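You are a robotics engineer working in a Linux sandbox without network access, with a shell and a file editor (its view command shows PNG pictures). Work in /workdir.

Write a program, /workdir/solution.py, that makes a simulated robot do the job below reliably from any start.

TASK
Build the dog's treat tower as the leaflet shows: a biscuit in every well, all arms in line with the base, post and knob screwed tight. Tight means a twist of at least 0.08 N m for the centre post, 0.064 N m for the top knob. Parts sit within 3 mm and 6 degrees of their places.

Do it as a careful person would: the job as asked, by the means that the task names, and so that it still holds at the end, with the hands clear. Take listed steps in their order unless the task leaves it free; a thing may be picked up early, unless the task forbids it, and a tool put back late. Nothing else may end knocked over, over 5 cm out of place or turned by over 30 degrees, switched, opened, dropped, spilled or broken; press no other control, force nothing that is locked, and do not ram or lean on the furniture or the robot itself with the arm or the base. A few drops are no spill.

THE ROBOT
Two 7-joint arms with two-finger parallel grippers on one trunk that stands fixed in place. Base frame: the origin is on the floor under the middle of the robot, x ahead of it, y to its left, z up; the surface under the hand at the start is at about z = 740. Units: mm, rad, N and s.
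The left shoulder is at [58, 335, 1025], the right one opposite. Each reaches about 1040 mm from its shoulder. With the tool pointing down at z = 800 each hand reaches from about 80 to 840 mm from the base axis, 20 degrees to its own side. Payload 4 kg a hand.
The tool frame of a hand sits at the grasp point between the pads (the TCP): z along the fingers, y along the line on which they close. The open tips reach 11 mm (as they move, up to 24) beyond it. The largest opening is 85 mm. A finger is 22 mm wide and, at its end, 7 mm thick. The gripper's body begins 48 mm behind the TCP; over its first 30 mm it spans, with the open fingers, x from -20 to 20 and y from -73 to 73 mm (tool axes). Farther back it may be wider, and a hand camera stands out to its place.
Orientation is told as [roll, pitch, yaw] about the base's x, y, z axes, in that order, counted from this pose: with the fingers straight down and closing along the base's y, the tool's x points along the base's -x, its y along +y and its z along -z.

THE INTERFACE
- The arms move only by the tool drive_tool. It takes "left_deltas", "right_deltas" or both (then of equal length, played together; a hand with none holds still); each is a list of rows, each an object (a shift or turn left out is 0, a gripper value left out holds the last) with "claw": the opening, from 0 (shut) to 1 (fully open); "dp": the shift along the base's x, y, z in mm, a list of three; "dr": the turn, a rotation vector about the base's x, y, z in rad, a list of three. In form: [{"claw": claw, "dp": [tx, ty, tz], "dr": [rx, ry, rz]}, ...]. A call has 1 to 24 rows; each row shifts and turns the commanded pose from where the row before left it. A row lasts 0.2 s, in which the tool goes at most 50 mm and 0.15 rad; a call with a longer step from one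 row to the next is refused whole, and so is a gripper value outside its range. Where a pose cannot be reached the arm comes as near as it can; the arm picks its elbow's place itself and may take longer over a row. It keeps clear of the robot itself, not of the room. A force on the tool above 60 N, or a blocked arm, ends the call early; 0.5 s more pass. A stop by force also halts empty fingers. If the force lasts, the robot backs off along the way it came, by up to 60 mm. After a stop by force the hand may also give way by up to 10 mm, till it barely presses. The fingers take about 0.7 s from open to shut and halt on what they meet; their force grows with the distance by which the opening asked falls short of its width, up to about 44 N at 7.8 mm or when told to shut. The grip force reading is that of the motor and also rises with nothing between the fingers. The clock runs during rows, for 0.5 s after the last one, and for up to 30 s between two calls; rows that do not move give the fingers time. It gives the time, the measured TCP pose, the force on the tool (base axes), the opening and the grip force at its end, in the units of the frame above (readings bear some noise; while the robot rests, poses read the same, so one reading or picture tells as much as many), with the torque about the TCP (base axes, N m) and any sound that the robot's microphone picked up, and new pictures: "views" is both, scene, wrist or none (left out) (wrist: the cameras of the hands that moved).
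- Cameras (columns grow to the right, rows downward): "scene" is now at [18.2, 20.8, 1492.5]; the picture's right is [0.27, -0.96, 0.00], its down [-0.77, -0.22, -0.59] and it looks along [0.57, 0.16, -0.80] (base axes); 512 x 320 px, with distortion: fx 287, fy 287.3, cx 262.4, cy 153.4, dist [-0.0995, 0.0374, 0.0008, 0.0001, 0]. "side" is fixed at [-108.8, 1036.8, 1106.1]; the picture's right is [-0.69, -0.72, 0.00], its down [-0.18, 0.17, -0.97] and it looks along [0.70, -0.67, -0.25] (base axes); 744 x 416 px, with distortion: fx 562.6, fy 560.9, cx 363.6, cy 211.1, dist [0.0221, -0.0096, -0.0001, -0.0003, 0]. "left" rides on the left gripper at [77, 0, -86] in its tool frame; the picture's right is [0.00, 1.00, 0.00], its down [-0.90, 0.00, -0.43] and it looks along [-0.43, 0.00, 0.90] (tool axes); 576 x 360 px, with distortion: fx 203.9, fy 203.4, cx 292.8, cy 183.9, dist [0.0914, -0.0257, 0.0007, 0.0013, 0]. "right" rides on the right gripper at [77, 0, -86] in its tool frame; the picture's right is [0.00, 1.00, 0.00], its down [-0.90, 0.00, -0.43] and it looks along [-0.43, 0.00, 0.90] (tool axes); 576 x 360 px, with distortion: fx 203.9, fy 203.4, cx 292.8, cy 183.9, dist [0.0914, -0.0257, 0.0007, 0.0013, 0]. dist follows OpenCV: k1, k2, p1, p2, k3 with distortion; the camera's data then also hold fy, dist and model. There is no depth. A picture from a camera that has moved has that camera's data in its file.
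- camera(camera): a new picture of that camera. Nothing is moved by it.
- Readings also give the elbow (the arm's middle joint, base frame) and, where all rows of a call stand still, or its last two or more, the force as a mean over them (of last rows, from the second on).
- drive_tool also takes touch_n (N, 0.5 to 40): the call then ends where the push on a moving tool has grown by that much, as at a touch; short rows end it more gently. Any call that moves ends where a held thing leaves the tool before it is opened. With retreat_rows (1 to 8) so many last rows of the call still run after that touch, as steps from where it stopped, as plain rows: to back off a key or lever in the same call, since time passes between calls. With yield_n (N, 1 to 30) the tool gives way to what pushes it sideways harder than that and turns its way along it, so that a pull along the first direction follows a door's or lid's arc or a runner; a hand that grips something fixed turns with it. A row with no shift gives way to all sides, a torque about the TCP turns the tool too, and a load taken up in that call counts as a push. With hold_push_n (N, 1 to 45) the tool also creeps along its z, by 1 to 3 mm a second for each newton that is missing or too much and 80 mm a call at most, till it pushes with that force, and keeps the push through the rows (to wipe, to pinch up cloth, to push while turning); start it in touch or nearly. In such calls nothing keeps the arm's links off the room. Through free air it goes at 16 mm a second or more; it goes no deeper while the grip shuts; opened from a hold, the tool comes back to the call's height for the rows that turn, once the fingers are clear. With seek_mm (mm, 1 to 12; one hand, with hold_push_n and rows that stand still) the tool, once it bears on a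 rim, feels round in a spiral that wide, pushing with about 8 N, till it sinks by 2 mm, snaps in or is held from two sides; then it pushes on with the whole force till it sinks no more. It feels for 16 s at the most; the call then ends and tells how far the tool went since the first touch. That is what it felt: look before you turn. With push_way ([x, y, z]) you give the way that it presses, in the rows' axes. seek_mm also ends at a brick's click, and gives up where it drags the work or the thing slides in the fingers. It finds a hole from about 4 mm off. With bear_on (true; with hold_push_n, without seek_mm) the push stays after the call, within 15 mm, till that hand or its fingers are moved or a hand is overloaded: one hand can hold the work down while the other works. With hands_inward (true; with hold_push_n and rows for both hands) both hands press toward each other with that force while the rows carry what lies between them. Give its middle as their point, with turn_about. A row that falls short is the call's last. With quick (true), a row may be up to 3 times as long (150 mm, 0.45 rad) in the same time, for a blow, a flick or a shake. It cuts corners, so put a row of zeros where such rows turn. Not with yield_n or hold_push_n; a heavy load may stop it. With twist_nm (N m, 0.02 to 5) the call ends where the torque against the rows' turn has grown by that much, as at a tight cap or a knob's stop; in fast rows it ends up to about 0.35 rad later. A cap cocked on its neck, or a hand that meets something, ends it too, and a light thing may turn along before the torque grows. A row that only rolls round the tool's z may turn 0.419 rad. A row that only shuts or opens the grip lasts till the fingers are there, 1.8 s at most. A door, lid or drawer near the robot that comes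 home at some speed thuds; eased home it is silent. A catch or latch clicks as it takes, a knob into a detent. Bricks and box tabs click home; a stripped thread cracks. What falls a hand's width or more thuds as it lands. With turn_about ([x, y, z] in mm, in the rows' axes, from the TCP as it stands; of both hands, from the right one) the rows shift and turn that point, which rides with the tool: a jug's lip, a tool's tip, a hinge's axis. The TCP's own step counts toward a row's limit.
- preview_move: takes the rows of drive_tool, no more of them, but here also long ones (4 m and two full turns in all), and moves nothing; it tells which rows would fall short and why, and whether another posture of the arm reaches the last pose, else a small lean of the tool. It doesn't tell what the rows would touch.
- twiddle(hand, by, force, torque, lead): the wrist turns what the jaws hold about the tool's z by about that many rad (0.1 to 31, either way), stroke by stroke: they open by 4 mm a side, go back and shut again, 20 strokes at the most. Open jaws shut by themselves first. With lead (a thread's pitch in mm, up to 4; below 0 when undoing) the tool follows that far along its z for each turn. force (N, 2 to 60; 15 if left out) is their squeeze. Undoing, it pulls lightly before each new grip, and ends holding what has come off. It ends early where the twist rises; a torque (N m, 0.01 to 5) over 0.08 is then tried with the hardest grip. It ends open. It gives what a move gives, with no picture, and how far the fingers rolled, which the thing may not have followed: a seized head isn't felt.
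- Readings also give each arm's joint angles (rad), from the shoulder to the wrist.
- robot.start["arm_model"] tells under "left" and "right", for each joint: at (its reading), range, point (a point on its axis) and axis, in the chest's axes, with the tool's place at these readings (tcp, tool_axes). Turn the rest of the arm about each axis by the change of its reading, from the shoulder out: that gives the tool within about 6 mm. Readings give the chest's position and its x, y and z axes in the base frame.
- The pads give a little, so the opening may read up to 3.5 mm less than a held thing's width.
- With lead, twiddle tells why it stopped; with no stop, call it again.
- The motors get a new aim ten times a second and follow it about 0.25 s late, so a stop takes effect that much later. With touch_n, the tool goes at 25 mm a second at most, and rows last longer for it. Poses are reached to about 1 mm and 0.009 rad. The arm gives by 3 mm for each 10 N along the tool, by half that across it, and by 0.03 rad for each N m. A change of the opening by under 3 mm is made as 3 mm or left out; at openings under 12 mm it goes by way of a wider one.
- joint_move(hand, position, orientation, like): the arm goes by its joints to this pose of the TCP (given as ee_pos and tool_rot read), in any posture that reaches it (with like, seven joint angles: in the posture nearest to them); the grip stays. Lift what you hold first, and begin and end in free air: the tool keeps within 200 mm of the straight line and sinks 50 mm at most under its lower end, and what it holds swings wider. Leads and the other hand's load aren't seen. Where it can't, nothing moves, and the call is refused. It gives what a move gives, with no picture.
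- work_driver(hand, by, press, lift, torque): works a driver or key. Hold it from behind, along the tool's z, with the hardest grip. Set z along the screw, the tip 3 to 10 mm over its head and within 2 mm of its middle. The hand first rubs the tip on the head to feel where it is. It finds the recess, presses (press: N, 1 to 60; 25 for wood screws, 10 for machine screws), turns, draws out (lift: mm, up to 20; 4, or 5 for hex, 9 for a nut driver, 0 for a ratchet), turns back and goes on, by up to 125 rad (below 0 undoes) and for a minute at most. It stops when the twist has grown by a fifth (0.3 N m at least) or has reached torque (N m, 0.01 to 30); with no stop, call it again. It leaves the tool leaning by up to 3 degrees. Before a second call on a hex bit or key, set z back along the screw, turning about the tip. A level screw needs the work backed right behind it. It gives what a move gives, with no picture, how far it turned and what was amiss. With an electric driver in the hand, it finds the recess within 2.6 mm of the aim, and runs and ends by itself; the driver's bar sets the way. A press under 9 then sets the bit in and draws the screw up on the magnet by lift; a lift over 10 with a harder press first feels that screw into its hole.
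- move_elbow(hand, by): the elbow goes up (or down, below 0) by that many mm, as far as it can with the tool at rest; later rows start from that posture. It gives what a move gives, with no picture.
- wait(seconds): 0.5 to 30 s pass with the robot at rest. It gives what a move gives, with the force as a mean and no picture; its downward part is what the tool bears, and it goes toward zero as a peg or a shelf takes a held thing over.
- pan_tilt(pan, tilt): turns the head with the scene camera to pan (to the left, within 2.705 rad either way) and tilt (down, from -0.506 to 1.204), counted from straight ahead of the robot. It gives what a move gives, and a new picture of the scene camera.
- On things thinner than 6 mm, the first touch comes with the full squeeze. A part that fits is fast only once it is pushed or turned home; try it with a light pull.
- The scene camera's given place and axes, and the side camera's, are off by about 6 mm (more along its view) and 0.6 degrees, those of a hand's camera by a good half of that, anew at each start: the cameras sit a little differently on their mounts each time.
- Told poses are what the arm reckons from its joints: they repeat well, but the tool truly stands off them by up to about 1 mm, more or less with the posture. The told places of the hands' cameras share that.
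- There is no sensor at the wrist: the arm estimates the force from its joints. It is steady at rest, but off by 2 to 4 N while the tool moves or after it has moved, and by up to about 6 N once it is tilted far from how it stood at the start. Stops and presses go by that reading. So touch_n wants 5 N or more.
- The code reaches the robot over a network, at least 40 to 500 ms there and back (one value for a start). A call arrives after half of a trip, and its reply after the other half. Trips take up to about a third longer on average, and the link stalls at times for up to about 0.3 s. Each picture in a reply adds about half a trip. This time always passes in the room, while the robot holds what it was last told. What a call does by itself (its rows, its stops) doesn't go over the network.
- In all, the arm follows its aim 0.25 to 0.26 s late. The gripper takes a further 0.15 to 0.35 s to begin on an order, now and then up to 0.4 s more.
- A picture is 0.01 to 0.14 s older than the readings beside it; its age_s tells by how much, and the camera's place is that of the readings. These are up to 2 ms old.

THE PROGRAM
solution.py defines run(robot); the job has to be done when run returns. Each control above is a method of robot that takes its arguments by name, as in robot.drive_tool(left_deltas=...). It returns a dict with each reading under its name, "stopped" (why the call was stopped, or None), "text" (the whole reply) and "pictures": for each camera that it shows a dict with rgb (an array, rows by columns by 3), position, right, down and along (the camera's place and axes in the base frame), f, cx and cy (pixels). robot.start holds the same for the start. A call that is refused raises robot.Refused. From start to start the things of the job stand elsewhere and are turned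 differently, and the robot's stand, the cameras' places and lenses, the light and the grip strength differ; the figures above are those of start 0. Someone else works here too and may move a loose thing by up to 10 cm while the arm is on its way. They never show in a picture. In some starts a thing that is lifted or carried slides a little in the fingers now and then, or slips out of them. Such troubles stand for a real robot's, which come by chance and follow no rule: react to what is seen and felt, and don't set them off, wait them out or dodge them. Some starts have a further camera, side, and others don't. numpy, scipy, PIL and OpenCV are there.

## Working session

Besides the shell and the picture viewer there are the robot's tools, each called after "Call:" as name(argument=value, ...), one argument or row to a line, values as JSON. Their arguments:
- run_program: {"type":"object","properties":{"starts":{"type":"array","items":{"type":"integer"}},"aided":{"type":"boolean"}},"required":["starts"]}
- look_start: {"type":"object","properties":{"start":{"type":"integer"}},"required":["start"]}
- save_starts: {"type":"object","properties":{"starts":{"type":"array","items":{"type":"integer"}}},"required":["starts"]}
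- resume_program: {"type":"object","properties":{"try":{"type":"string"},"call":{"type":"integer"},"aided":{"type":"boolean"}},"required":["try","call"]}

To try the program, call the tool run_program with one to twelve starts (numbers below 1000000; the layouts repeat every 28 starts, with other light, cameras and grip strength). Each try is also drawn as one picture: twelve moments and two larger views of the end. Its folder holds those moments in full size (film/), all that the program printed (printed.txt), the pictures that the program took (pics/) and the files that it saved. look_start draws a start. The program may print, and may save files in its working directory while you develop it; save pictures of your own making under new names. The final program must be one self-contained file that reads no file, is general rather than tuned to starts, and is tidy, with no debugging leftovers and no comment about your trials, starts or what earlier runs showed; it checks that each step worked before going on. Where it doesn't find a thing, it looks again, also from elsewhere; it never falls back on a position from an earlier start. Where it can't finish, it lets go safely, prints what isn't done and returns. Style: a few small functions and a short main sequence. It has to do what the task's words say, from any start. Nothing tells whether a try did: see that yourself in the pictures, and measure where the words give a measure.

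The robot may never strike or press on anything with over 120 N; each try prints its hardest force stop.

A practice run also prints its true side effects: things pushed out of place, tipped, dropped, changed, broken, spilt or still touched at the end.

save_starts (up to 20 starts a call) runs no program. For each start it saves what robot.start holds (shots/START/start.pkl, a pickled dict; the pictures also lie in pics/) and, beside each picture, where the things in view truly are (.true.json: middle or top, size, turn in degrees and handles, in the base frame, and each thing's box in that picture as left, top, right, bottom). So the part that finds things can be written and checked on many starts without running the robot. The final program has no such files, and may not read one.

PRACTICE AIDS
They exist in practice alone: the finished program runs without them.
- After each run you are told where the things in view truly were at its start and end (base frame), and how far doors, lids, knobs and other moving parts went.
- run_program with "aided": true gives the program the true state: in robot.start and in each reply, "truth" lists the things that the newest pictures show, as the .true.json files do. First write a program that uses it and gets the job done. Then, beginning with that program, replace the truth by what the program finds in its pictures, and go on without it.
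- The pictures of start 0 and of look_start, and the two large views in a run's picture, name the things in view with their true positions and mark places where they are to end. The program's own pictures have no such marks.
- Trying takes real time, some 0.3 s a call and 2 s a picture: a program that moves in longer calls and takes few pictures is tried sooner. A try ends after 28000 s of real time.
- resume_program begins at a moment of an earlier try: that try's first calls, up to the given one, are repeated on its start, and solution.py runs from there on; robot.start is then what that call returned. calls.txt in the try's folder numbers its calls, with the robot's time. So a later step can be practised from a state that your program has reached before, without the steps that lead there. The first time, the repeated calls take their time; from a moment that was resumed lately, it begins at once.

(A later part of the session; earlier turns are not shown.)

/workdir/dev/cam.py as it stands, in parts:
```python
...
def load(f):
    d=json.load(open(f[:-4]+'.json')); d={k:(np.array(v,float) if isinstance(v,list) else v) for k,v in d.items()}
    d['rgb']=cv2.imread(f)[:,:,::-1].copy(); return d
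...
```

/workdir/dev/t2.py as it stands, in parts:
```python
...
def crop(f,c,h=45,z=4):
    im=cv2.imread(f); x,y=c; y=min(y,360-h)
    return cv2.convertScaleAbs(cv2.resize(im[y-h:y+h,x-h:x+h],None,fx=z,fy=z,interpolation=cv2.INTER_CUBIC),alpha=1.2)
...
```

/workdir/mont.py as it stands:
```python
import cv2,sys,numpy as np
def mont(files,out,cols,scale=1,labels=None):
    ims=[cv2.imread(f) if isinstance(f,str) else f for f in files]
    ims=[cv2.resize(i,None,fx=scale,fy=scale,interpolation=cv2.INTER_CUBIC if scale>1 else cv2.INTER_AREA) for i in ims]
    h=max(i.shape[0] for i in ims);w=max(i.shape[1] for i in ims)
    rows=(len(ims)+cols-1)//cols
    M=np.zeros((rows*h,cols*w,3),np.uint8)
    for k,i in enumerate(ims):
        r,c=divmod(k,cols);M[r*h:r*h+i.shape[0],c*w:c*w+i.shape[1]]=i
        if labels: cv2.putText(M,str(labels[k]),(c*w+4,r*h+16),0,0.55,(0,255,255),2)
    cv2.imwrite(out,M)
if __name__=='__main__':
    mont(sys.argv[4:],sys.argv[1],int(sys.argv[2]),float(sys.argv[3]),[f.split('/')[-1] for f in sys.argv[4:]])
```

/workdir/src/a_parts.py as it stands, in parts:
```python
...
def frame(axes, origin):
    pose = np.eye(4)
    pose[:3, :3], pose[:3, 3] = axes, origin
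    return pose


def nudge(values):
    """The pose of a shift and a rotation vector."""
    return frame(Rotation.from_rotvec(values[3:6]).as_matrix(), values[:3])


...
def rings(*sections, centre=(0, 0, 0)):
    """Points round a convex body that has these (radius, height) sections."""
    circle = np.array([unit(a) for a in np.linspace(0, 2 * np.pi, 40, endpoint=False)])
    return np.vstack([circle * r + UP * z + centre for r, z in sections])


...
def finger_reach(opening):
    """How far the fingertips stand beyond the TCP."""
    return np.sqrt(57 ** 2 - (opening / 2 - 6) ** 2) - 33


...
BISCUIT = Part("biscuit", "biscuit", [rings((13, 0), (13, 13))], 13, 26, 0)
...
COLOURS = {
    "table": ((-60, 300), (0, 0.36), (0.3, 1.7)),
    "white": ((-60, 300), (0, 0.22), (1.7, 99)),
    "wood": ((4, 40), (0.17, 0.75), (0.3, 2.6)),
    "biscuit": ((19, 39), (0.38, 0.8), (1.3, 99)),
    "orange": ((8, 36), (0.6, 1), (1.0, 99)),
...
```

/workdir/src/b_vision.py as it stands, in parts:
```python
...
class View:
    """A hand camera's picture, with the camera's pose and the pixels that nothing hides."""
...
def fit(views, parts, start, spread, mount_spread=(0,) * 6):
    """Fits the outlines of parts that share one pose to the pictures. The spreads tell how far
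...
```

```bash
cd /workdir && cat runs/018_start9/printed.txt | cut -c1-220
```

```text
[2 6] ===== setting up the base
[14 28] calib [-2.559 4.956 -0.013 0.   0.  -0.003 -3.062 0.51 -0.274 -0.01  0.003 0.002 -0.095] 0.9821627647714605 rms 0.35
[16 33] slide [744. 145. 740.] (array([-180., -40.,  0.]), -0.5)
[16 33] grasp base [744. 145. 740.] [-0.82 2.59 0.35 67.86]
[20 38] hover base 0.97 [-0.5 -0.2 0. ] T[-0.1, 0.4, 0.0] -0.7 0 -0.18
[23 43] grip 71.9 31.6 [-0.5 -0.3 0.4]
[27 54] ===== measuring the base
[41 75] calib [-1.822 -2.27 -0.06  0.   0.   0.002 -0.066 3.008 -1.644 -0.001 0.003 0.001 0.045] 0.9552572706935123 rms 0.45
[41 75] ===== putting on the centre post
[46 82] grasp centre post [ 706. -295. 744.] [-1.2 -3.08 0.  99. ]
[50 88] hover centre post 0.85 [-1.8 -0.1 0. ] T[-0.0, -0.4, 0.0] 0 0.38
[53 94] grip 15.7 31.7 [-0.3 -0.2 0.2]
[57 100] load centre post 0.76 [-0.55 -0.53 0.08 0.  -0.  0.  0.36] T[0.1, 0.5, -0.1] 0
[57 100] tower 192 [ 0.3 -0.5] 0.001 T[1.2, -0.2, 0.0] -0.2 0
[60 103] load centre post 0.64 [ 0.05 -0.01 0.15 0.  -0.  0.  0.36] T[0.1, 0.8, -0.4] 0
[62 106] rim -1.4
[65 109] feel [ 0.2 -0.4] -2.8 [-3.1 0.1 7.1]
[71 116] tower 185 [0.6 1.2] 0.006 T[0.8, 1.1, 0.0] 0.1 0
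[71 116] seen centre post 1.0 [-0.5 0.3] 0.0 T[0.5, 1.2, 0.0] 0
[71 116] ===== tightening the centre post
[75 123] tower 238 [-0.2 -0.4] -0.001 T[0.6, 0.7, 0.0] 0.1 0
[115 209] tower 249 [-0.5 0.5] -0.001 T[0.1, 0.2, 0.0] -0.0 0
[115 209] short 0 -0.04 -0.0 [([577.0, 103.0, 813.0], -61.0)]
[121 216] tower 246 [-0.2 0.2] -0.042 T[0.4, -0.4, 0.0] -0.4 0
[121 216] short 1 0.14 -0.04 [([576.0, 103.0, 813.0], -63.0)]
[123 222] ===== putting on the blue tier
[128 227] grasp blue tier [604. 579. 740.] [-0.44 4.41 0.35 8.71]
[132 233] hover blue tier 0.97 [ 0.5 -0.3 0. ] T[1.3, 0.7, 0.0] 0.0 0 0.07
[137 240] grip 53.9 31.9 [ 0.1 -0.7 0.3]
[141 246] load blue tier 0.95 [-0.12 0.2 -0.02 -0.  -0.  0.  0.22] T[0.5, 0.6, 0.2] -0.7 0
[141 246] tower 91 [-1.2 0.8] -0.002 T[-0.8, 0.3, 0.0] -0.5 0
[144 250] load blue tier 0.95 [ 0.06 0.06 0.11 0.  0.  -0.  0.16] T[0.0, 0.1, 0.5] -0.2 0
[147 253] over [0. 0.2]
[148 257] down 0.0 [ 0.4 -1.9 6.8]
[153 264] tower 126 [0.3 0.3] 0.004 T[-0.5, 0.7, 0.0] -0.3 0
[153 264] seen blue tier 0.98 [0. 0.6] 0.1 T[-0.5, 1.3, 0.0] -0.2 0
[154 267] ===== putting on the biscuit
[159 274] grasp biscuit [601. -47. 744.] [-1.1 -2.65 0.1 12.28]
[159 274] grasp biscuit [561. -52. 744.] [-1.09 -2.63 0.1 11.94]
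[159 274] grasp biscuit [521. -57. 744.] [-1.09 -2.6  0.1 11.95]
[163 280] hover biscuit 0.62 [0.6 0.4 0. ] T[1.7, 0.2, 0.0] 0 -0.2
[166 284] grip 25.2 12.0 [-0.3 0.3 -0.3]
[170 289] load biscuit 0.72 [ 1.36 -0.54 -0.33 0.  0.  0.  -0.43] T[0.5, 0.9, -0.2] 0
[170 289] tower 345 [ 1.1 -0.3] 0.002 T[0.6, 0.3, 0.0] -0.2 0
[173 292] load biscuit 0.48 [-1.14 -0.05 -0.29 0.  -0.  0.  -0.11] T[1.2, 1.0, -0.9] 0
[182 304] tower 258 [0.1 0.9] 0.003 T[0.6, 1.2, 0.0] -0.0 0
[182 304] seen biscuit 0.81 [ 0.3 -1.2] 0.0 T[1.0, 0.8, 0.0] 0
[182 304] ===== putting on the biscuit
[185 306] grasp biscuit [562. -52. 744.] [-1.2 -2.63 0.  11.98]
[185 306] grasp biscuit [522. -56. 744.] [-1.2 -2.6  0.  12.62]
[185 306] grasp biscuit [ 608. -103. 744.] [-1.2 -2.74 0.  12.15]
[189 312] hover biscuit 0.63 [-0.2 0.4 0. ] T[0.7, 0.0, 0.0] 0 -0.38
[192 317] grip 25.5 12.0 [-0.2 0.5 -1.6]
[196 323] load biscuit 0.88 [ 1.88 -0.31 -0.39 0.  0.  0.  -0.55] T[1.3, -1.4, -0.8] 1
[196 323] tower 336 [-0.2 -0.6] -0.002 T[0.5, 0.6, 0.0] -0.1 0
[199 326] load biscuit 0.79 [ 0.2 -0.16 -0.78 0.  0.  0.  -0.63] T[1.9, -1.3, -1.6] 1
[208 337] tower 269 [0.2 0.6] 0.001 T[0.7, 1.2, 0.0] -0.1 0
[208 337] seen biscuit 0.7 [-0.2 2. ] 0.0 T[1.7, 1.0, 0.0] 0
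[208 337] ===== putting on the biscuit
[211 341] grasp biscuit [522. -57. 744.] [-1.2 -2.6  0.  12.19]
[211 341] grasp biscuit [ 608. -103. 744.] [-1.2 -2.74 0.  12.56]
[211 341] grasp biscuit [ 568. -108. 744.] [-1.2 -2.72 0.  11.97]
[215 347] hover biscuit 0.67 [0.7 0.4 0. ] T[1.3, 0.2, 0.0] 0 -0.27
[218 351] grip 25.5 11.3 [ 0.1 -0.1 -0. ]
[222 356] load biscuit 0.48 [-0.41 0.01 -0.18 0.  -0.  0.  -0.08] T[1.3, 0.6, -0.0] 0
[222 356] tower 331 [ 0.3 -1.2] 0.0 T[1.0, 0.1, 0.0] -0.1 0
[225 358] load biscuit 0.48 [ 0.54 -0.05 -0.13 0.  0.  0.  -0.17] T[1.2, 1.2, 0.2] 0
[232 366] tower 264 [-0.3 1. ] 0.0 T[0.6, 1.1, 0.0] -0.1 0
[232 366] seen biscuit 1.0 [-1.1 -0.5] 0.0 T[-0.6, 1.1, 0.0] 0
[233 370] ===== putting on the yellow tier
[238 374] grasp yellow tier [549. 329. 740.] [-0.76 2.21 0.35 20.57]
[242 380] hover yellow tier 0.97 [-0.1 -0.3 0. ] T[-0.3, 1.0, 0.0] -0.6 0 0.04
[245 385] grip 53.9 31.5 [ 0.3 0.3 -0.3]
[249 390] load yellow tier 0.96 [-0.56 0.21 0.06 -0.  -0.  -0.01 0.1 ] T[-0.1, 0.4, 0.3] 0.0 0
[249 390] tower 94 [-1.5 -0.4] 0.0 T[-0.9, 0.7, 0.0] -0.1 0
[252 393] load yellow tier 0.96 [ 0.01 -0.01 -0.01 -0.  0.  -0.  0.08] T[0.2, 0.8, -0.0] -0.0 0
[254 395] over [0.2 0.2]
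[255 400] down 0.4 [ 0.2 -1.2 4.8]
[260 406] tower 98 [0. 0.7] -0.01 T[-0.8, 1.4, 0.0] -0.7 0
[260 406] seen yellow tier 0.88 [-0.4 -0. ] 0.7 T[-0.2, 1.3, 0.0] 0.1 0
[261 409] ===== putting on the biscuit
[264 413] grasp biscuit [ 608. -103. 744.] [-1.05 -2.74 0.15 12.46]
[264 413] grasp biscuit [ 569. -108. 744.] [-1.05 -2.72 0.15 12.46]
[264 413] grasp biscuit [ 529. -113. 744.] [-1.04 -2.7  0.15 11.93]
[268 419] hover biscuit 0.68 [-0.1 1.  0. ] T[1.1, 0.5, 0.0] 0 -0.53
[271 423] grip 25.2 12.0 [-0.5 -0.5 -0.5]
[275 428] load biscuit 0.64 [ 0.92 -0.29 -0.5  0.  -0.  0.  -0.52] T[1.0, 0.5, 0.5] 0
[275 428] tower 305 [ 1.1 -1.5] 0.012 T[0.3, -0.1, 0.0] 0.0 0
[278 432] load biscuit 0.52 [-1.02 -0.18 -0.22 0.  -0.  0.  -0.09] T[2.4, 1.0, -0.1] 0
[286 441] tower 256 [0.3 0.9] -0.001 T[0.6, 0.8, 0.0] 0.0 0
[286 441] seen biscuit 0.81 [-0.5 -1.9] 0.0 T[0.2, -0.2, 20.0] 0
[286 441] ===== putting on the biscuit
[289 444] grasp biscuit [ 569. -108. 744.] [-1.2 -2.72 0.  12.7 ]
[289 444] grasp biscuit [ 529. -113. 744.] [-1.18 -2.9  0.  13.28]
[289 444] grasp biscuit [ 615. -159. 744.] [-1.2 -2.84 0.  18.82]
[293 449] hover biscuit 0.65 [-0.4 0.4 0. ] T[0.7, 0.3, 0.0] 0 -0.47
[298 454] grip 25.5 11.6 [-0.1 0. -0.9]
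[302 462] load biscuit 0.83 [ 1.93 -0.23 -0.53 0.  0.01 0.  -0.67] T[1.7, -1.1, -0.5] 0
[302 462] tower 310 [-0.1 -0.7] 0.001 T[0.5, 0.1, 0.0] 0.1 0
[305 465] load biscuit 0.88 [-0.04 -0.08 -0.84 0.  0.  0.  -0.64] T[1.3, -1.7, -1.3] 1
[313 475] tower 252 [0.3 0.9] -0.001 T[0.8, 1.0, 0.0] 0.0 0
[313 475] seen biscuit 0.59 [0.7 2.7] 0.0 T[1.5, 0.4, 0.0] 0
[313 475] ===== putting on the biscuit
[316 478] grasp biscuit [ 529. -113. 744.] [-1.2 -2.7 0. 12.1]
[316 478] grasp biscuit [ 615. -159. 744.] [-1.2 -2.84 0.  18.72]
[316 478] grasp biscuit [ 576. -164. 744.] [-1.2 -2.82 0.  18.25]
[320 484] hover biscuit 0.6 [-0.3 -0.1 0. ] T[0.7, 0.4, 0.0] 0 -0.5
[323 488] grip 25.5 12.5 [-0.5 -0.2 -0.5]
[327 493] load biscuit 0.6 [-0.49 -0.11 -0.29 0.  0.  0.  -0.16] T[1.0, 0.6, -0.5] 0
[327 493] tower 311 [-0.1 -1. ] -0.0 T[0.6, 0.0, 0.0] -0.0 0
[330 496] load biscuit 0.52 [-0.08 -0.19 -0.12 0.  -0.  0.  -0.08] T[0.2, 0.1, 50.3] 0
[339 507] tower 254 [0.2 0.8] -0.0 T[0.8, 0.8, 0.0] -0.0 0
[339 507] seen biscuit 0.96 [-1.3 -1.3] 0.0 T[-0.5, 0.0, 20.0] 0
[340 511] ===== putting on the red tier
[345 518] grasp red tier [782. 360. 740.] [-0.8  2.72 0.35 99. ]
[349 523] hover red tier 0.97 [-0.1 -0.9 0. ] T[0.3, -0.3, 0.0] -0.6 0 0.09
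[352 528] grip 54.5 31.1 [ 0.1 -0.1 0.1]
[356 532] load red tier 0.95 [-0.29 -0.28 0.15 -0.  0.  -0.  -0.12] T[0.0, 0.6, 0.0] -0.9 0
[356 532] tower 117 [-2. -0.4] -0.003 T[-1.2, 0.4, 0.0] -0.2 0
[359 536] load red tier 0.94 [ 0.03 0.11 -0.21 -0.  0.  -0.  0.23] T[0.3, 0.5, -0.1] -0.4 0
[362 539] over [-0.4 0.2]
[363 542] down -0.2 [ 0.2 -0.3 3.1]
[368 548] tower 93 [0.5 0.4] -0.006 T[-0.7, 0.8, 0.0] -0.5 0
[368 548] seen red tier 0.91 [-0.5 -0.1] 0.5 T[-0.7, 1.1, 0.0] -0.0 0
[369 552] ===== putting on the biscuit
[372 556] grasp biscuit [ 616. -159. 744.] [-1.05 -2.84 0.15 17.91]
[372 556] grasp biscuit [ 576. -164. 744.] [-1.05 -2.82 0.15 17.12]
[372 556] grasp biscuit [ 536. -168. 744.] [-1.05 -2.81 0.15 17.16]
[376 562] hover biscuit 0.88 [-0.7 1.1 0. ] T[0.8, 0.6, 0.0] 0 -0.52
[381 568] grip 25.2 12.0 [ 0.8 -0.2 0.3]
[385 572] load biscuit 0.71 [ 0.77 -0.43 -0.43 0.  -0.  0.  -0.46] T[0.1, -0.1, -0.5] 0
[385 572] tower 280 [ 0.9 -1.2] 0.009 T[0.2, -0.4, 0.0] 0.0 0
[388 575] load biscuit 0.36 [-0.73 -0.63 -0.48 0.  -0.  0.  -0.35] T[0.6, 1.1, -0.9] 0
[395 584] tower 252 [0.5 0.8] -0.001 T[0.7, 0.5, 0.0] -0.0 0
[395 584] seen biscuit 0.81 [ 0.4 -1.1] 0.0 T[1.3, 0.2, 0.0] 0
[395 584] ===== putting on the biscuit
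[398 588] grasp biscuit [ 575. -164. 744.] [-1.2 -2.82 0.  17.85]
[398 588] grasp biscuit [ 536. -169. 744.] [-1.2 -2.81 0.  17.48]
[402 594] hover biscuit 0.74 [0.5 0.5 0. ] T[1.5, 0.6, 0.0] 0 -0.53
[406 599] grip 25.5 11.1 [-0.4 -0.6 -0.3]
[410 607] load biscuit 0.92 [ 1.51 -0.35 -0.5  0.  0.  0.  -0.59] T[1.5, -1.3, -0.3] 0
[410 607] tower 282 [-0.2 -0.8] 0.002 T[0.5, -0.3, 0.0] 0.1 0
[413 610] load biscuit 0.71 [ 0.55 -0.21 -0.54 0.  0.  0.  -0.5 ] T[1.7, -1.3, -1.0] 0
[422 622] tower 262 [0.1 1. ] -0.002 T[0.6, 0.7, 0.0] -0.0 0
[422 622] seen biscuit 0.57 [-0.3 0.1] 0.0 T[1.5, 0.4, 0.0] 0
[422 622] ===== putting on the biscuit
[425 625] grasp biscuit [ 536. -168. 744.] [-1.2 -2.81 0.  99. ]
[429 630] hover biscuit 0.77 [ 0.2 -0.1 0. ] T[0.8, 0.4, 0.0] 0 -0.49
[432 635] grip 25.5 11.6 [-0. -0.5 -0.8]
[436 641] load biscuit 0.4 [-0.06 0.32 -0.34 0.  0.  0.  -0.25] T[1.1, 0.5, -0.7] 0
[436 641] tower 290 [-0.2 -1.2] -0.001 T[0.4, -0.5, 0.0] -0.1 0
[439 644] load biscuit 0.58 [ 0.84 0.49 -0.33 0.  0.  0.  -0.37] T[0.3, -1.1, 71.2] 0
[446 652] tower 253 [0.6 1.1] -0.0 T[1.0, 0.6, 0.0] -0.1 0
[446 652] seen biscuit 0.8 [-4.1 2.9] 0.0 T[-2.2, 3.1, 0.0] 0
[446 652] ===== putting on the green cover
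[451 659] grasp green cover [ 772. -133. 740.] [-0.75 -3.84 0.35 50.45]
[455 665] hover green cover 0.97 [-0.7 0.2 0. ] T[1.0, 0.0, 0.0] 0.1 0 0.48
[458 670] grip 53.9 32.3 [ 0.3 0.3 -0.3]
[462 676] load green cover 0.94 [-0.22 -0.08 0.03 0.01 0.01 -0.01 0.13] T[1.0, -0.4, 0.1] 0.0 0
[462 676] tower 91 [-0. -1.3] 0.002 T[1.0, -0.7, 0.0] 0.0 0
[465 679] load green cover 0.91 [-0.01 -0.24 -0.07 0.  -0.  -0.  0.35] T[0.3, -0.2, 0.2] -0.0 0
[467 682] over [0.6 0.1]
[468 684] down 18.6 [-2.5 -0.1 -0.5]
[470 684] load green cover 0.91 [ 0.  -0.  -0.04 0.  0.  -0.  0.37] T[1.0, -1.0, 0.0] -1.0 0
[473 687] over [ 2.1 -0.2]
[474 689] down 20.1 [-2.3 -0.8 1.5]
[476 690] load green cover 0.93 [-0.02 0.02 0.03 -0.  -0.  -0.  0.37] T[0.6, -0.2, -0.2] -1.0 0
[478 692] over [1.1 0.9]
[479 694] down 20.4 [-2.6 -0.2 2.1]
[481 695] load green cover 0.9 [ 0.02 -0.02 0.1  0.  0.  0.  0.33] T[0.4, -0.1, 0.4] -1.0 1
[482 696] over [-0.4 1.2]
[483 698] down -0.5 [-0.9 -1.2 2.2]
[488 704] tower 91 [-0.2 1.8] -0.013 T[0.8, 1.0, 0.0] -0.7 0
[488 704] seen green cover 0.91 [-0.1 0.3] 0.9 T[1.1, 0.9, 0.0] -0.9 0
[488 704] ===== putting on the spacer ring
[495 711] grasp spacer ring [ 848. -281. 740.] [-0.85 -3.07 0.35 84.31]
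[499 715] hover spacer ring 1.0 [-1.6 0.2 0. ] T[0.5, -0.2, 0.0] 0 0.33
[504 722] grip 35.7 31.6 [-0.1 -0.4 0.5]
[508 729] load spacer ring 1.0 [-0.01 -0.46 0.15 0.  0.  0.  0.11] T[0.0, 0.7, 1.6] 0
[508 729] tower 214 [-0.6 -0.7] 0.016 T[0.2, 0.3, 0.0] 0.2 0
[511 731] load spacer ring 0.98 [-0.03 -0.09 0.1  0.  0.  0.  0.07] T[0.8, 0.3, 2.2] 0
[512 732] over [0.1 0. ]
[513 734] down 9.7 [-0.9 -0.7 0.2]
[515 735] load spacer ring 0.98 [ 0.51 -0.04 -0.01 0.  0.  0.  -0.03] T[0.5, 0.1, 3.6] 4
[518 738] over [ 1.5 -0.5]
[519 740] down 10.8 [0.1 1. 1.2]
[521 741] load spacer ring 1.0 [ 0.33 0.12 -0.06 0.  0.  0.  -0.05] T[0.3, 0.3, 4.3] 7
[522 742] over [0.5 1. ]
[523 744] down 8.9 [-0.7 1.3 -0.5]
[525 745] load spacer ring 0.88 [ 0.51 0.05 -0.07 0.  0.  0.  -0.07] T[0.4, 0.8, 8.9] 22
[526 746] over [-0.3 1.4]
[527 748] down 7.2 [0.8 0.7 1.4]
[529 749] load spacer ring 0.74 [ 0.08 -0.02 0.11 0.  0.  0.  0.08] T[0.8, 0.3, 7.6] 20
[530 750] over [-1.4 0.1]
[531 752] down 4.5 [ 0.4 -0.2 0.4]
[533 754] load spacer ring 0.95 [-0.07 -0.04 0.19 0.  0.  0.  0.15] T[0.0, -0.3, 4.9] 12
[536 756] over [-1. -2.2]
[537 758] down 2.5 [-2.6 -1.7 7.6]
[543 765] tower 247 [0.9 1. ] 0.001 T[1.1, 1.4, 0.0] 0.3 0
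[543 765] seen spacer ring 0.86 [-0.2 -0.5] 0.0 T[1.6, 1.6, 0.0] 0
[543 765] ===== putting on the top knob
[548 770] grasp top knob [ 587. -276. 740.] [-1.2 -3.03 0.  31.99]
[552 774] hover top knob 0.84 [0.8 0. 0. ]  -0.24
[555 778] grip 41.2 31.7 [ 0.6 -0. -0.4]
[559 784] load top knob 0.63 [ 1.06 -0.71 -1.45 0.  0.  0.  -0.75] 
[559 784] tower 274 [-0.5 -1.2] -0.001 T[0.6, 0.2, 0.0] 0.2 0
[562 787] load top knob 0.72 [ 0.55 0.02 -0.95 0.  0.  0.  -0.48] 
[564 790] rim -2.5
[567 794] feel [ 0.2 -0.3] -3.1 [-0.6 -1.8 1.2]
[572 799] tower 250 [0.8 0.8] 0.004 T[1.4, 1.0, 0.0] 0.4 0
[572 799] seen top knob 0.8 [ 0.4 -1. ] 0.0 
[572 799] ===== tightening the top knob
[575 806] tower 286 [-0.5 -0.7] -0.007 T[0.9, 0.3, 0.0] 0.1 0
[623 924] tower 356 [-0.2 -0.6] 0.005 T[0.8, -0.2, 0.0] 0.3 0
[623 924] short 0 -0.04 0.0 []
[629 931] tower 340 [0. 0.1] -0.0 T[0.8, -0.1, 0.0] 0.3 0
[629 931] short 1 0.05 -0.0 []
[635 939] tower 327 [ 0.1 -0. ] 0.0 T[0.9, -0.2, 0.0] 0.3 0
[635 939] short 2 0.0 0.0 []
[640 946] tower 340 [-0.2 -0.1] 0.0 T[0.7, -0.2, 0.0] 0.3 0
[640 946] short 3 0.18 0.0 []
The tower is built.
[644 956] [('puzzle b', [570.0, 87.0, 755.0], 158.0), ('blue tie', [593.0, 106.0, 780.0], -82.0), ('round bi', [552.0, 43.0, 782.0], -46.0), ('round bi', [552.0, 41.0, 802.0], -23.0), ('round bi', [553.0, 44.0, 822.0], 0
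```

```bash
cd /workdir && ls runs/018_start9 runs/018_start9/pics | head -40; head -c 1500 runs/018_start9/pics/009_left.json; cat dev/cam.py; sed -n 1,30p runs/018_start9/calls.txt | cut -c1-250
```

```text
runs/018_start9:
calls.txt
film
film.png
pics
printed.txt
solution.py

runs/018_start9/pics:
000_left.json
000_left.png
000_right.json
000_right.png
000_scene.json
000_scene.png
000_side.json
000_side.png
007_left.json
007_left.png
009_left.json
009_left.png
013_left.json
013_left.png
016_left.json
016_left.png
018_left.json
018_left.png
021_left.json
021_left.png
025_left.json
025_left.png
038_right.json
038_right.png
042_right.json
042_right.png
044_right.json
044_right.png
048_right.json
048_right.png
051_right.json
{"position": [781.2, 190.0, 1021.4], "right": [0.5066, -0.8622, -0.0018], "down": [-0.7791, -0.4586, 0.4273], "along": [-0.3693, -0.2151, -0.9041], "f": 203.9, "cx": 292.8, "cy": 183.9, "fy": 203.4, "dist": [0.0914, -0.0257, 0.0007, 0.0013, 0], "model": "radial", "age_s": 0.024}import numpy as np, cv2, json
def load(f):
    d=json.load(open(f[:-4]+'.json')); d={k:(np.array(v,float) if isinstance(v,list) else v) for k,v in d.items()}
    d['rgb']=cv2.imread(f)[:,:,::-1].copy(); return d
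def proj(c,P):
    P=np.asarray(P,float); q=(P-c['position'])@np.array([c['right'],c['down'],c['along']]).T
    x=q[...,0]/q[...,2];y=q[...,1]/q[...,2];k1,k2,p1,p2,k3=c['dist'];r=x*x+y*y;g=1+k1*r+k2*r*r
    return np.stack([c['cx']+c['f']*(x*g+2*p1*x*y+p2*(r+2*x*x)),c['cy']+c['fy']*(y*g+p1*(r+2*y*y)+2*p2*x*y)],-1)
def ortho(c,ctr,z,half,res):
    a=np.arange(-half,half+1e-6,res); Y,X=np.meshgrid(-a,-a)
    uv=proj(c,np.stack([ctr[0]+X,ctr[1]+Y,np.full_like(X,z)],-1)).astype(np.float32)
    return cv2.remap(c['rgb'],uv[...,0],uv[...,1],cv2.INTER_CUBIC)
def front(c,ctr,halfy,z0,z1,res):
    Y,Z=np.meshgrid(-np.arange(-halfy,halfy+1e-6,res),np.arange(z1,z0,-res))
    uv=proj(c,np.stack([np.full_like(Y,ctr[0]),ctr[1]+Y,Z],-1)).astype(np.float32)
    return cv2.remap(c['rgb'],uv[...,0],uv[...,1],cv2.INTER_CUBIC)
def grid(im,n):
    im=im.copy(); g=im.copy(); g[::n]=(0,255,255); g[:,::n]=(0,255,255); return cv2.addWeighted(im,.8,g,.2,0)
1 5.4 s drive_tool
2 6.5 s drive_tool
3 7.3 s drive_tool
4 12.2 s drive_tool
5 12.3 s camera
6 15.5 s drive_tool
7 15.6 s camera
8 18.7 s drive_tool
9 19.6 s drive_tool
10 19.8 s camera
11 25.3 s drive_tool
12 25.4 s camera
13 28.5 s drive_tool
14 28.6 s camera
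15 33.1 s drive_tool
16 33.2 s camera
17 34.7 s drive_tool
18 36.3 s drive_tool
19 37.7 s drive_tool
20 37.8 s camera
21 38.7 s drive_tool
22 40.6 s drive_tool
23 42.6 s drive_tool
24 47.4 s drive_tool
25 48.7 s drive_tool
26 50.9 s drive_tool
27 53.7 s drive_tool
28 54.5 s drive_tool
29 57.8 s drive_tool
30 58.0 s camera
```

```bash
cd /workdir && ls runs/018_start9/pics/*.png | sed 's/.*\///' | tr '\n' ' '; cat > dev/crop.py <<'E'
import sys,cv2,numpy as np
# crop.py out x0 y0 x1 y1 zoom cols files
out=sys.argv[1]; x0,y0,x1,y1,z,cols=map(int,sys.argv[2:8]); ims=[]
for f in sys.argv[8:]:
    im=cv2.resize(cv2.imread(f)[y0:y1,x0:x1],None,fx=z,fy=z,interpolation=cv2.INTER_CUBIC)
    im=cv2.convertScaleAbs(im,alpha=1.4); cv2.putText(im,f.split('/')[-1][:-4],(4,16),0,.5,(255,255,255),1); ims.append(im)
while len(ims)%cols: ims.append(ims[0]*0)
cv2.imwrite(out,np.vstack([np.hstack(ims[i:i+cols]) for i in range(0,len(ims),cols)]))
E
cd runs/018_start9/pics; python3 ../../../dev/crop.py ../../../v/a.png 160 60 420 330 2 3 510_right.png 514_right.png 520_right.png 557_right.png 561_right.png 566_right.png
```

```text
000_left.png 000_right.png 000_scene.png 000_side.png 007_left.png 009_left.png 013_left.png 016_left.png 018_left.png 021_left.png 025_left.png 038_right.png 042_right.png 044_right.png 048_right.png 051_right.png 055_right.png 058_right.png 063_right.png 072_right.png 075_right.png 088_right.png 093_right.png 141_right.png 148_right.png 153_left.png 156_left.png 160_left.png 170_left.png 173_left.png 183_left.png 188_right.png 190_right.png 194_right.png 202_right.png 205_right.png 215_right.png 218_right.png 222_right.png 230_right.png 233_right.png 243_right.png 246_right.png 250_right.png 258_right.png 261_right.png 268_right.png 273_left.png 275_left.png 279_left.png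 286_left.png 290_left.png 298_left.png 303_right.png 307_right.png 314_right.png 317_right.png 326_right.png 329_right.png 333_right.png 343_right.png 346_right.png 354_right.png 357_right.png 361_right.png 369_right.png 372_right.png 381_right.png 386_left.png 388_left.png 392_left.png 399_left.png 402_left.png 412_left.png 416_right.png 420_right.png 430_right.png 433_right.png 440_right.png 443_right.png 447_right.png 456_right.png 459_right.png 468_right.png 471_right.png 475_right.png 483_right.png 486_right.png 493_right.png 496_right.png 498_right.png 502_right.png 510_right.png 513_right.png 518_right.png 524_right.png 529_right.png 536_right.png 540_right.png 542_right.png 544_right.png 548_right.png 557_right.png 560_right.png 564_right.png 570_right.png 575_right.png 579_right.png 583_right.png 593_right.png 596_right.png 598_right.png 602_right.png 610_right.png 613_right.png 623_right.png 626_right.png 677_right.png 683_right.png 689_right.png 694_right.png 698_right.png [ WARN:0@0.107] global loadsave.cpp:275 findDecoder imread_('514_right.png'): can't open/read file: check file path/integrity
Traceback (most recent call last):
  File "/workdir/runs/018_start9/pics/../../../dev/crop.py", line 5, in <module>
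    im=cv2.resize(cv2.imread(f)[y0:y1,x0:x1],None,fx=z,fy=z,interpolation=cv2.INTER_CUBIC)
                  ~~~~~~~~~~~~~^^^^^^^^^^^^^
TypeError: 'NoneType' object is not subscriptable
```

```bash
cd /workdir/runs/018_start9/pics; python3 ../../../dev/crop.py ../../../v/a.png 190 20 410 280 2 4 510_right.png 513_right.png 529_right.png 173_left.png 557_right.png 560_right.png 575_right.png 613_right.png
```

```text
(no output)
```

View /workdir/v/a.png

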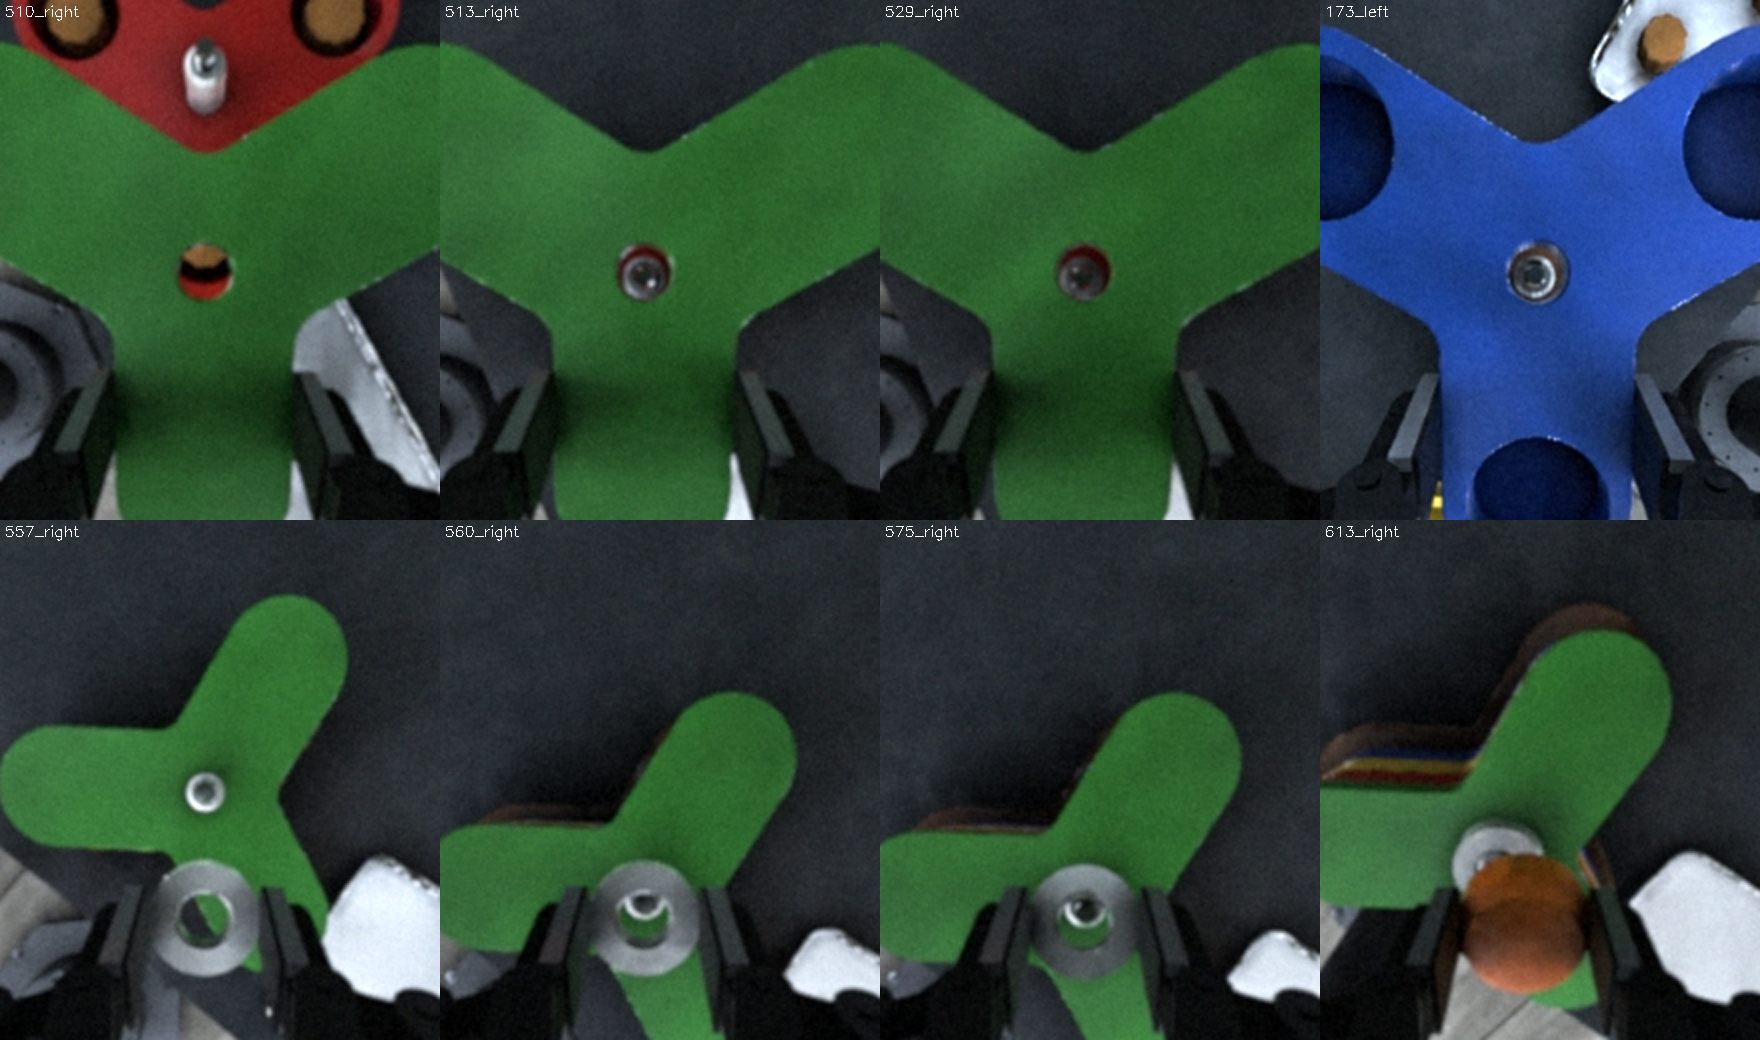

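```bash
cd /workdir; diff runs/018_start9/solution.py solution.py; cd runs/018_start9/pics; python3 ../../../dev/crop.py ../../../v/a.png 243 170 353 270 4 4 202_right.png 205_right.png 230_right.png 233_right.png 258_right.png 261_right.png 610_right.png 613_right.png; python3 ../../../dev/crop.py ../../../v/b.png 233 100 363 260 3 4 602_right.png 626_right.png 677_right.png 694_right.png; cd /workdir; python3 -c "
import cv2,numpy as np
a=cv2.imread('v/a.png');b=cv2.imread('v/b.png');b=np.pad(b,((0,0),(0,a.shape[1]-b.shape[1]),(0,0)));cv2.imwrite('v/a.png',np.vstack([a,b]))"
```

```text
(no output)
```

View /workdir/v/a.png

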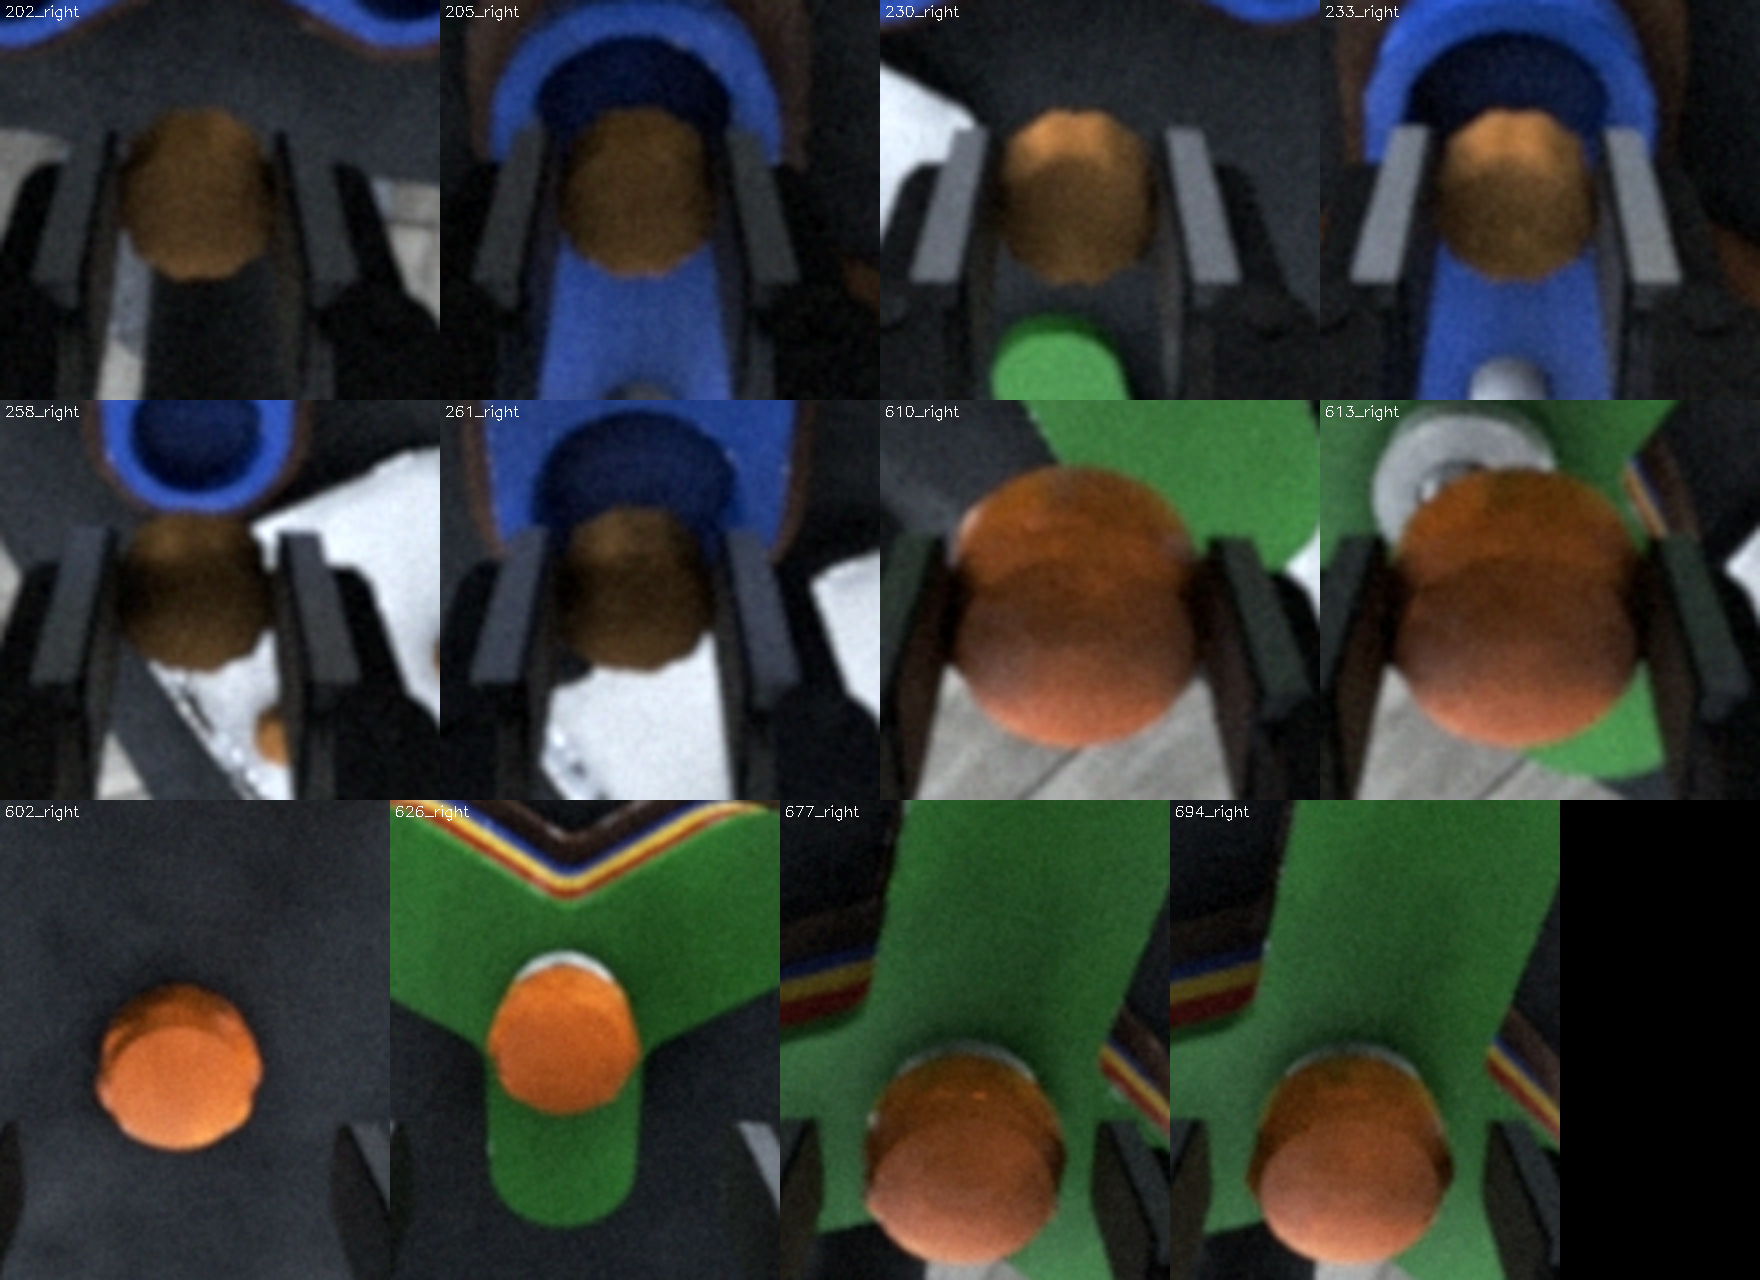

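```bash
cd /workdir; cat > dev/t30.py <<'E'
exec(open('dev/vis.py').read())
R='runs/018_start9/pics/'
M=nudge(np.array([-0.066,3.008,-1.644,-0.001,0.003,0.001])); TC=np.array([27,30.6,34.4])
def V(n,op=25): return View(load(R+f'{n:03d}_right.png'),op,M,TC)
held=[202,205,230,233,258,261,314,317,343,346,369,372,430,433,456,459,483,486]
for n in held[::2]:
    v=V(n); h=v.hsv[208:232,284:302].reshape(-1,3)
    print(n,np.percentile(h,[2,50,98],axis=0).T.round(2).tolist())
for n in (215,243,268,326):
    pass
COLOURS['biscuit']=((15,42),(0.38,0.85),(0.5,99))
for r,c in ((13,0),(12.7,0),(12.4,0),(12.7,.8),(12.7,1.5),(12.5,1),(13,1.5),(13,2.5)):
    B=BISCUIT._replace(shape=[rings((r-c,0),(r,c),(r,13-c),(r-c,13))])
    out=[]
    for n in held:
        v=V(n); st=v.tool@frame(np.diag([-1,1,-1.]),[0,0,finger_reach(26)+4])
        f=fit([v],[B],st,(3,1,.01,0,.01,0)); val,miss,cl=fit.last
        out.append([*val[:2],val[12],f.share,np.sqrt(np.average(np.minimum(miss**2,1),weights=cl))])
    out=np.array(out); print(r,c,out.mean(0).round(2),out[:,0].round(1))
E
python3 dev/t30.py
```

```text
202 [[25.51, 27.74, 30.03], [0.58, 0.61, 0.65], [1.47, 1.68, 1.84]]
230 [[24.88, 27.37, 30.39], [0.59, 0.62, 0.65], [1.51, 1.89, 3.27]]
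258 [[25.44, 28.75, 32.87], [0.58, 0.66, 0.78], [0.75, 1.13, 1.85]]
314 [[23.82, 27.38, 29.9], [0.58, 0.62, 0.67], [1.37, 1.6, 1.79]]
343 [[25.24, 27.56, 29.99], [0.58, 0.61, 0.65], [1.48, 1.82, 3.1]]
369 [[24.9, 28.23, 31.37], [0.61, 0.66, 0.73], [0.97, 1.25, 1.75]]
430 [[25.3, 27.48, 30.34], [0.59, 0.63, 0.66], [1.49, 1.65, 1.85]]
456 [[25.6, 27.99, 29.91], [0.58, 0.61, 0.67], [1.43, 1.79, 2.99]]
483 [[24.69, 28.77, 32.14], [0.61, 0.66, 0.74], [0.87, 1.1, 1.66]]
13 0 [ 0.77 -0.17 -0.39  0.66  0.66] [ 1.7  1.7  2.8  2.3 -0.4  2.5  0.7 -5.7  2.1  0.6 -0.9 -1.1  1.9  2.
  1.   1.   0.8  0.9]
12.7 0 [ 0.76 -0.19 -0.36  0.72  0.63] [ 1.7  1.4  2.7  2.2  0.2  1.9  0.8 -6.   2.2  0.9 -0.6 -0.8  1.8  1.5
  1.   0.9  1.   1. ]
12.4 0 [ 0.83 -0.28 -0.3   0.8   0.56] [ 1.9  1.3  2.6  2.2  0.7  1.2  1.  -6.   2.1  1.4  0.1 -0.5  1.8  1.2
  1.   0.7  1.   1.1]
12.7 0.8 [ 1.33 -0.32 -0.22  0.85  0.51] [ 2.   1.4  2.7  2.3  1.1  1.3  1.   0.3  2.2  1.6  0.5 -0.1  1.9  1.4
  1.1  0.8  1.1  1.3]
12.7 1.5 [ 1.5  -0.29  0.02  0.85  0.49] [2.1 1.6 2.7 2.4 1.3 1.3 1.1 0.8 2.2 2.1 0.7 0.5 2.  1.5 1.1 0.7 1.3 1.4]
12.5 1 [ 1.   -0.26 -0.04  0.85  0.49] [ 2.   1.5  2.6  2.3  1.3  1.3  1.2 -7.   2.2  2.1  0.6  0.3  2.   1.4
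  1.1  0.8  1.2  1.3]
13 1.5 [ 1.45 -0.34 -0.16  0.84  0.49] [2.1 1.6 2.7 2.4 1.3 1.4 1.1 0.5 2.2 1.9 0.6 0.1 2.1 1.5 1.2 0.8 1.3 1.3]
13 2.5 [ 1.24 -0.28  0.19  0.82  0.54] [ 2.3  1.7  2.8  2.5  1.6  1.5  1.1 -6.8  2.3  2.7  0.9  1.   2.2  1.6
  1.2  0.8  1.5  1.6]
```

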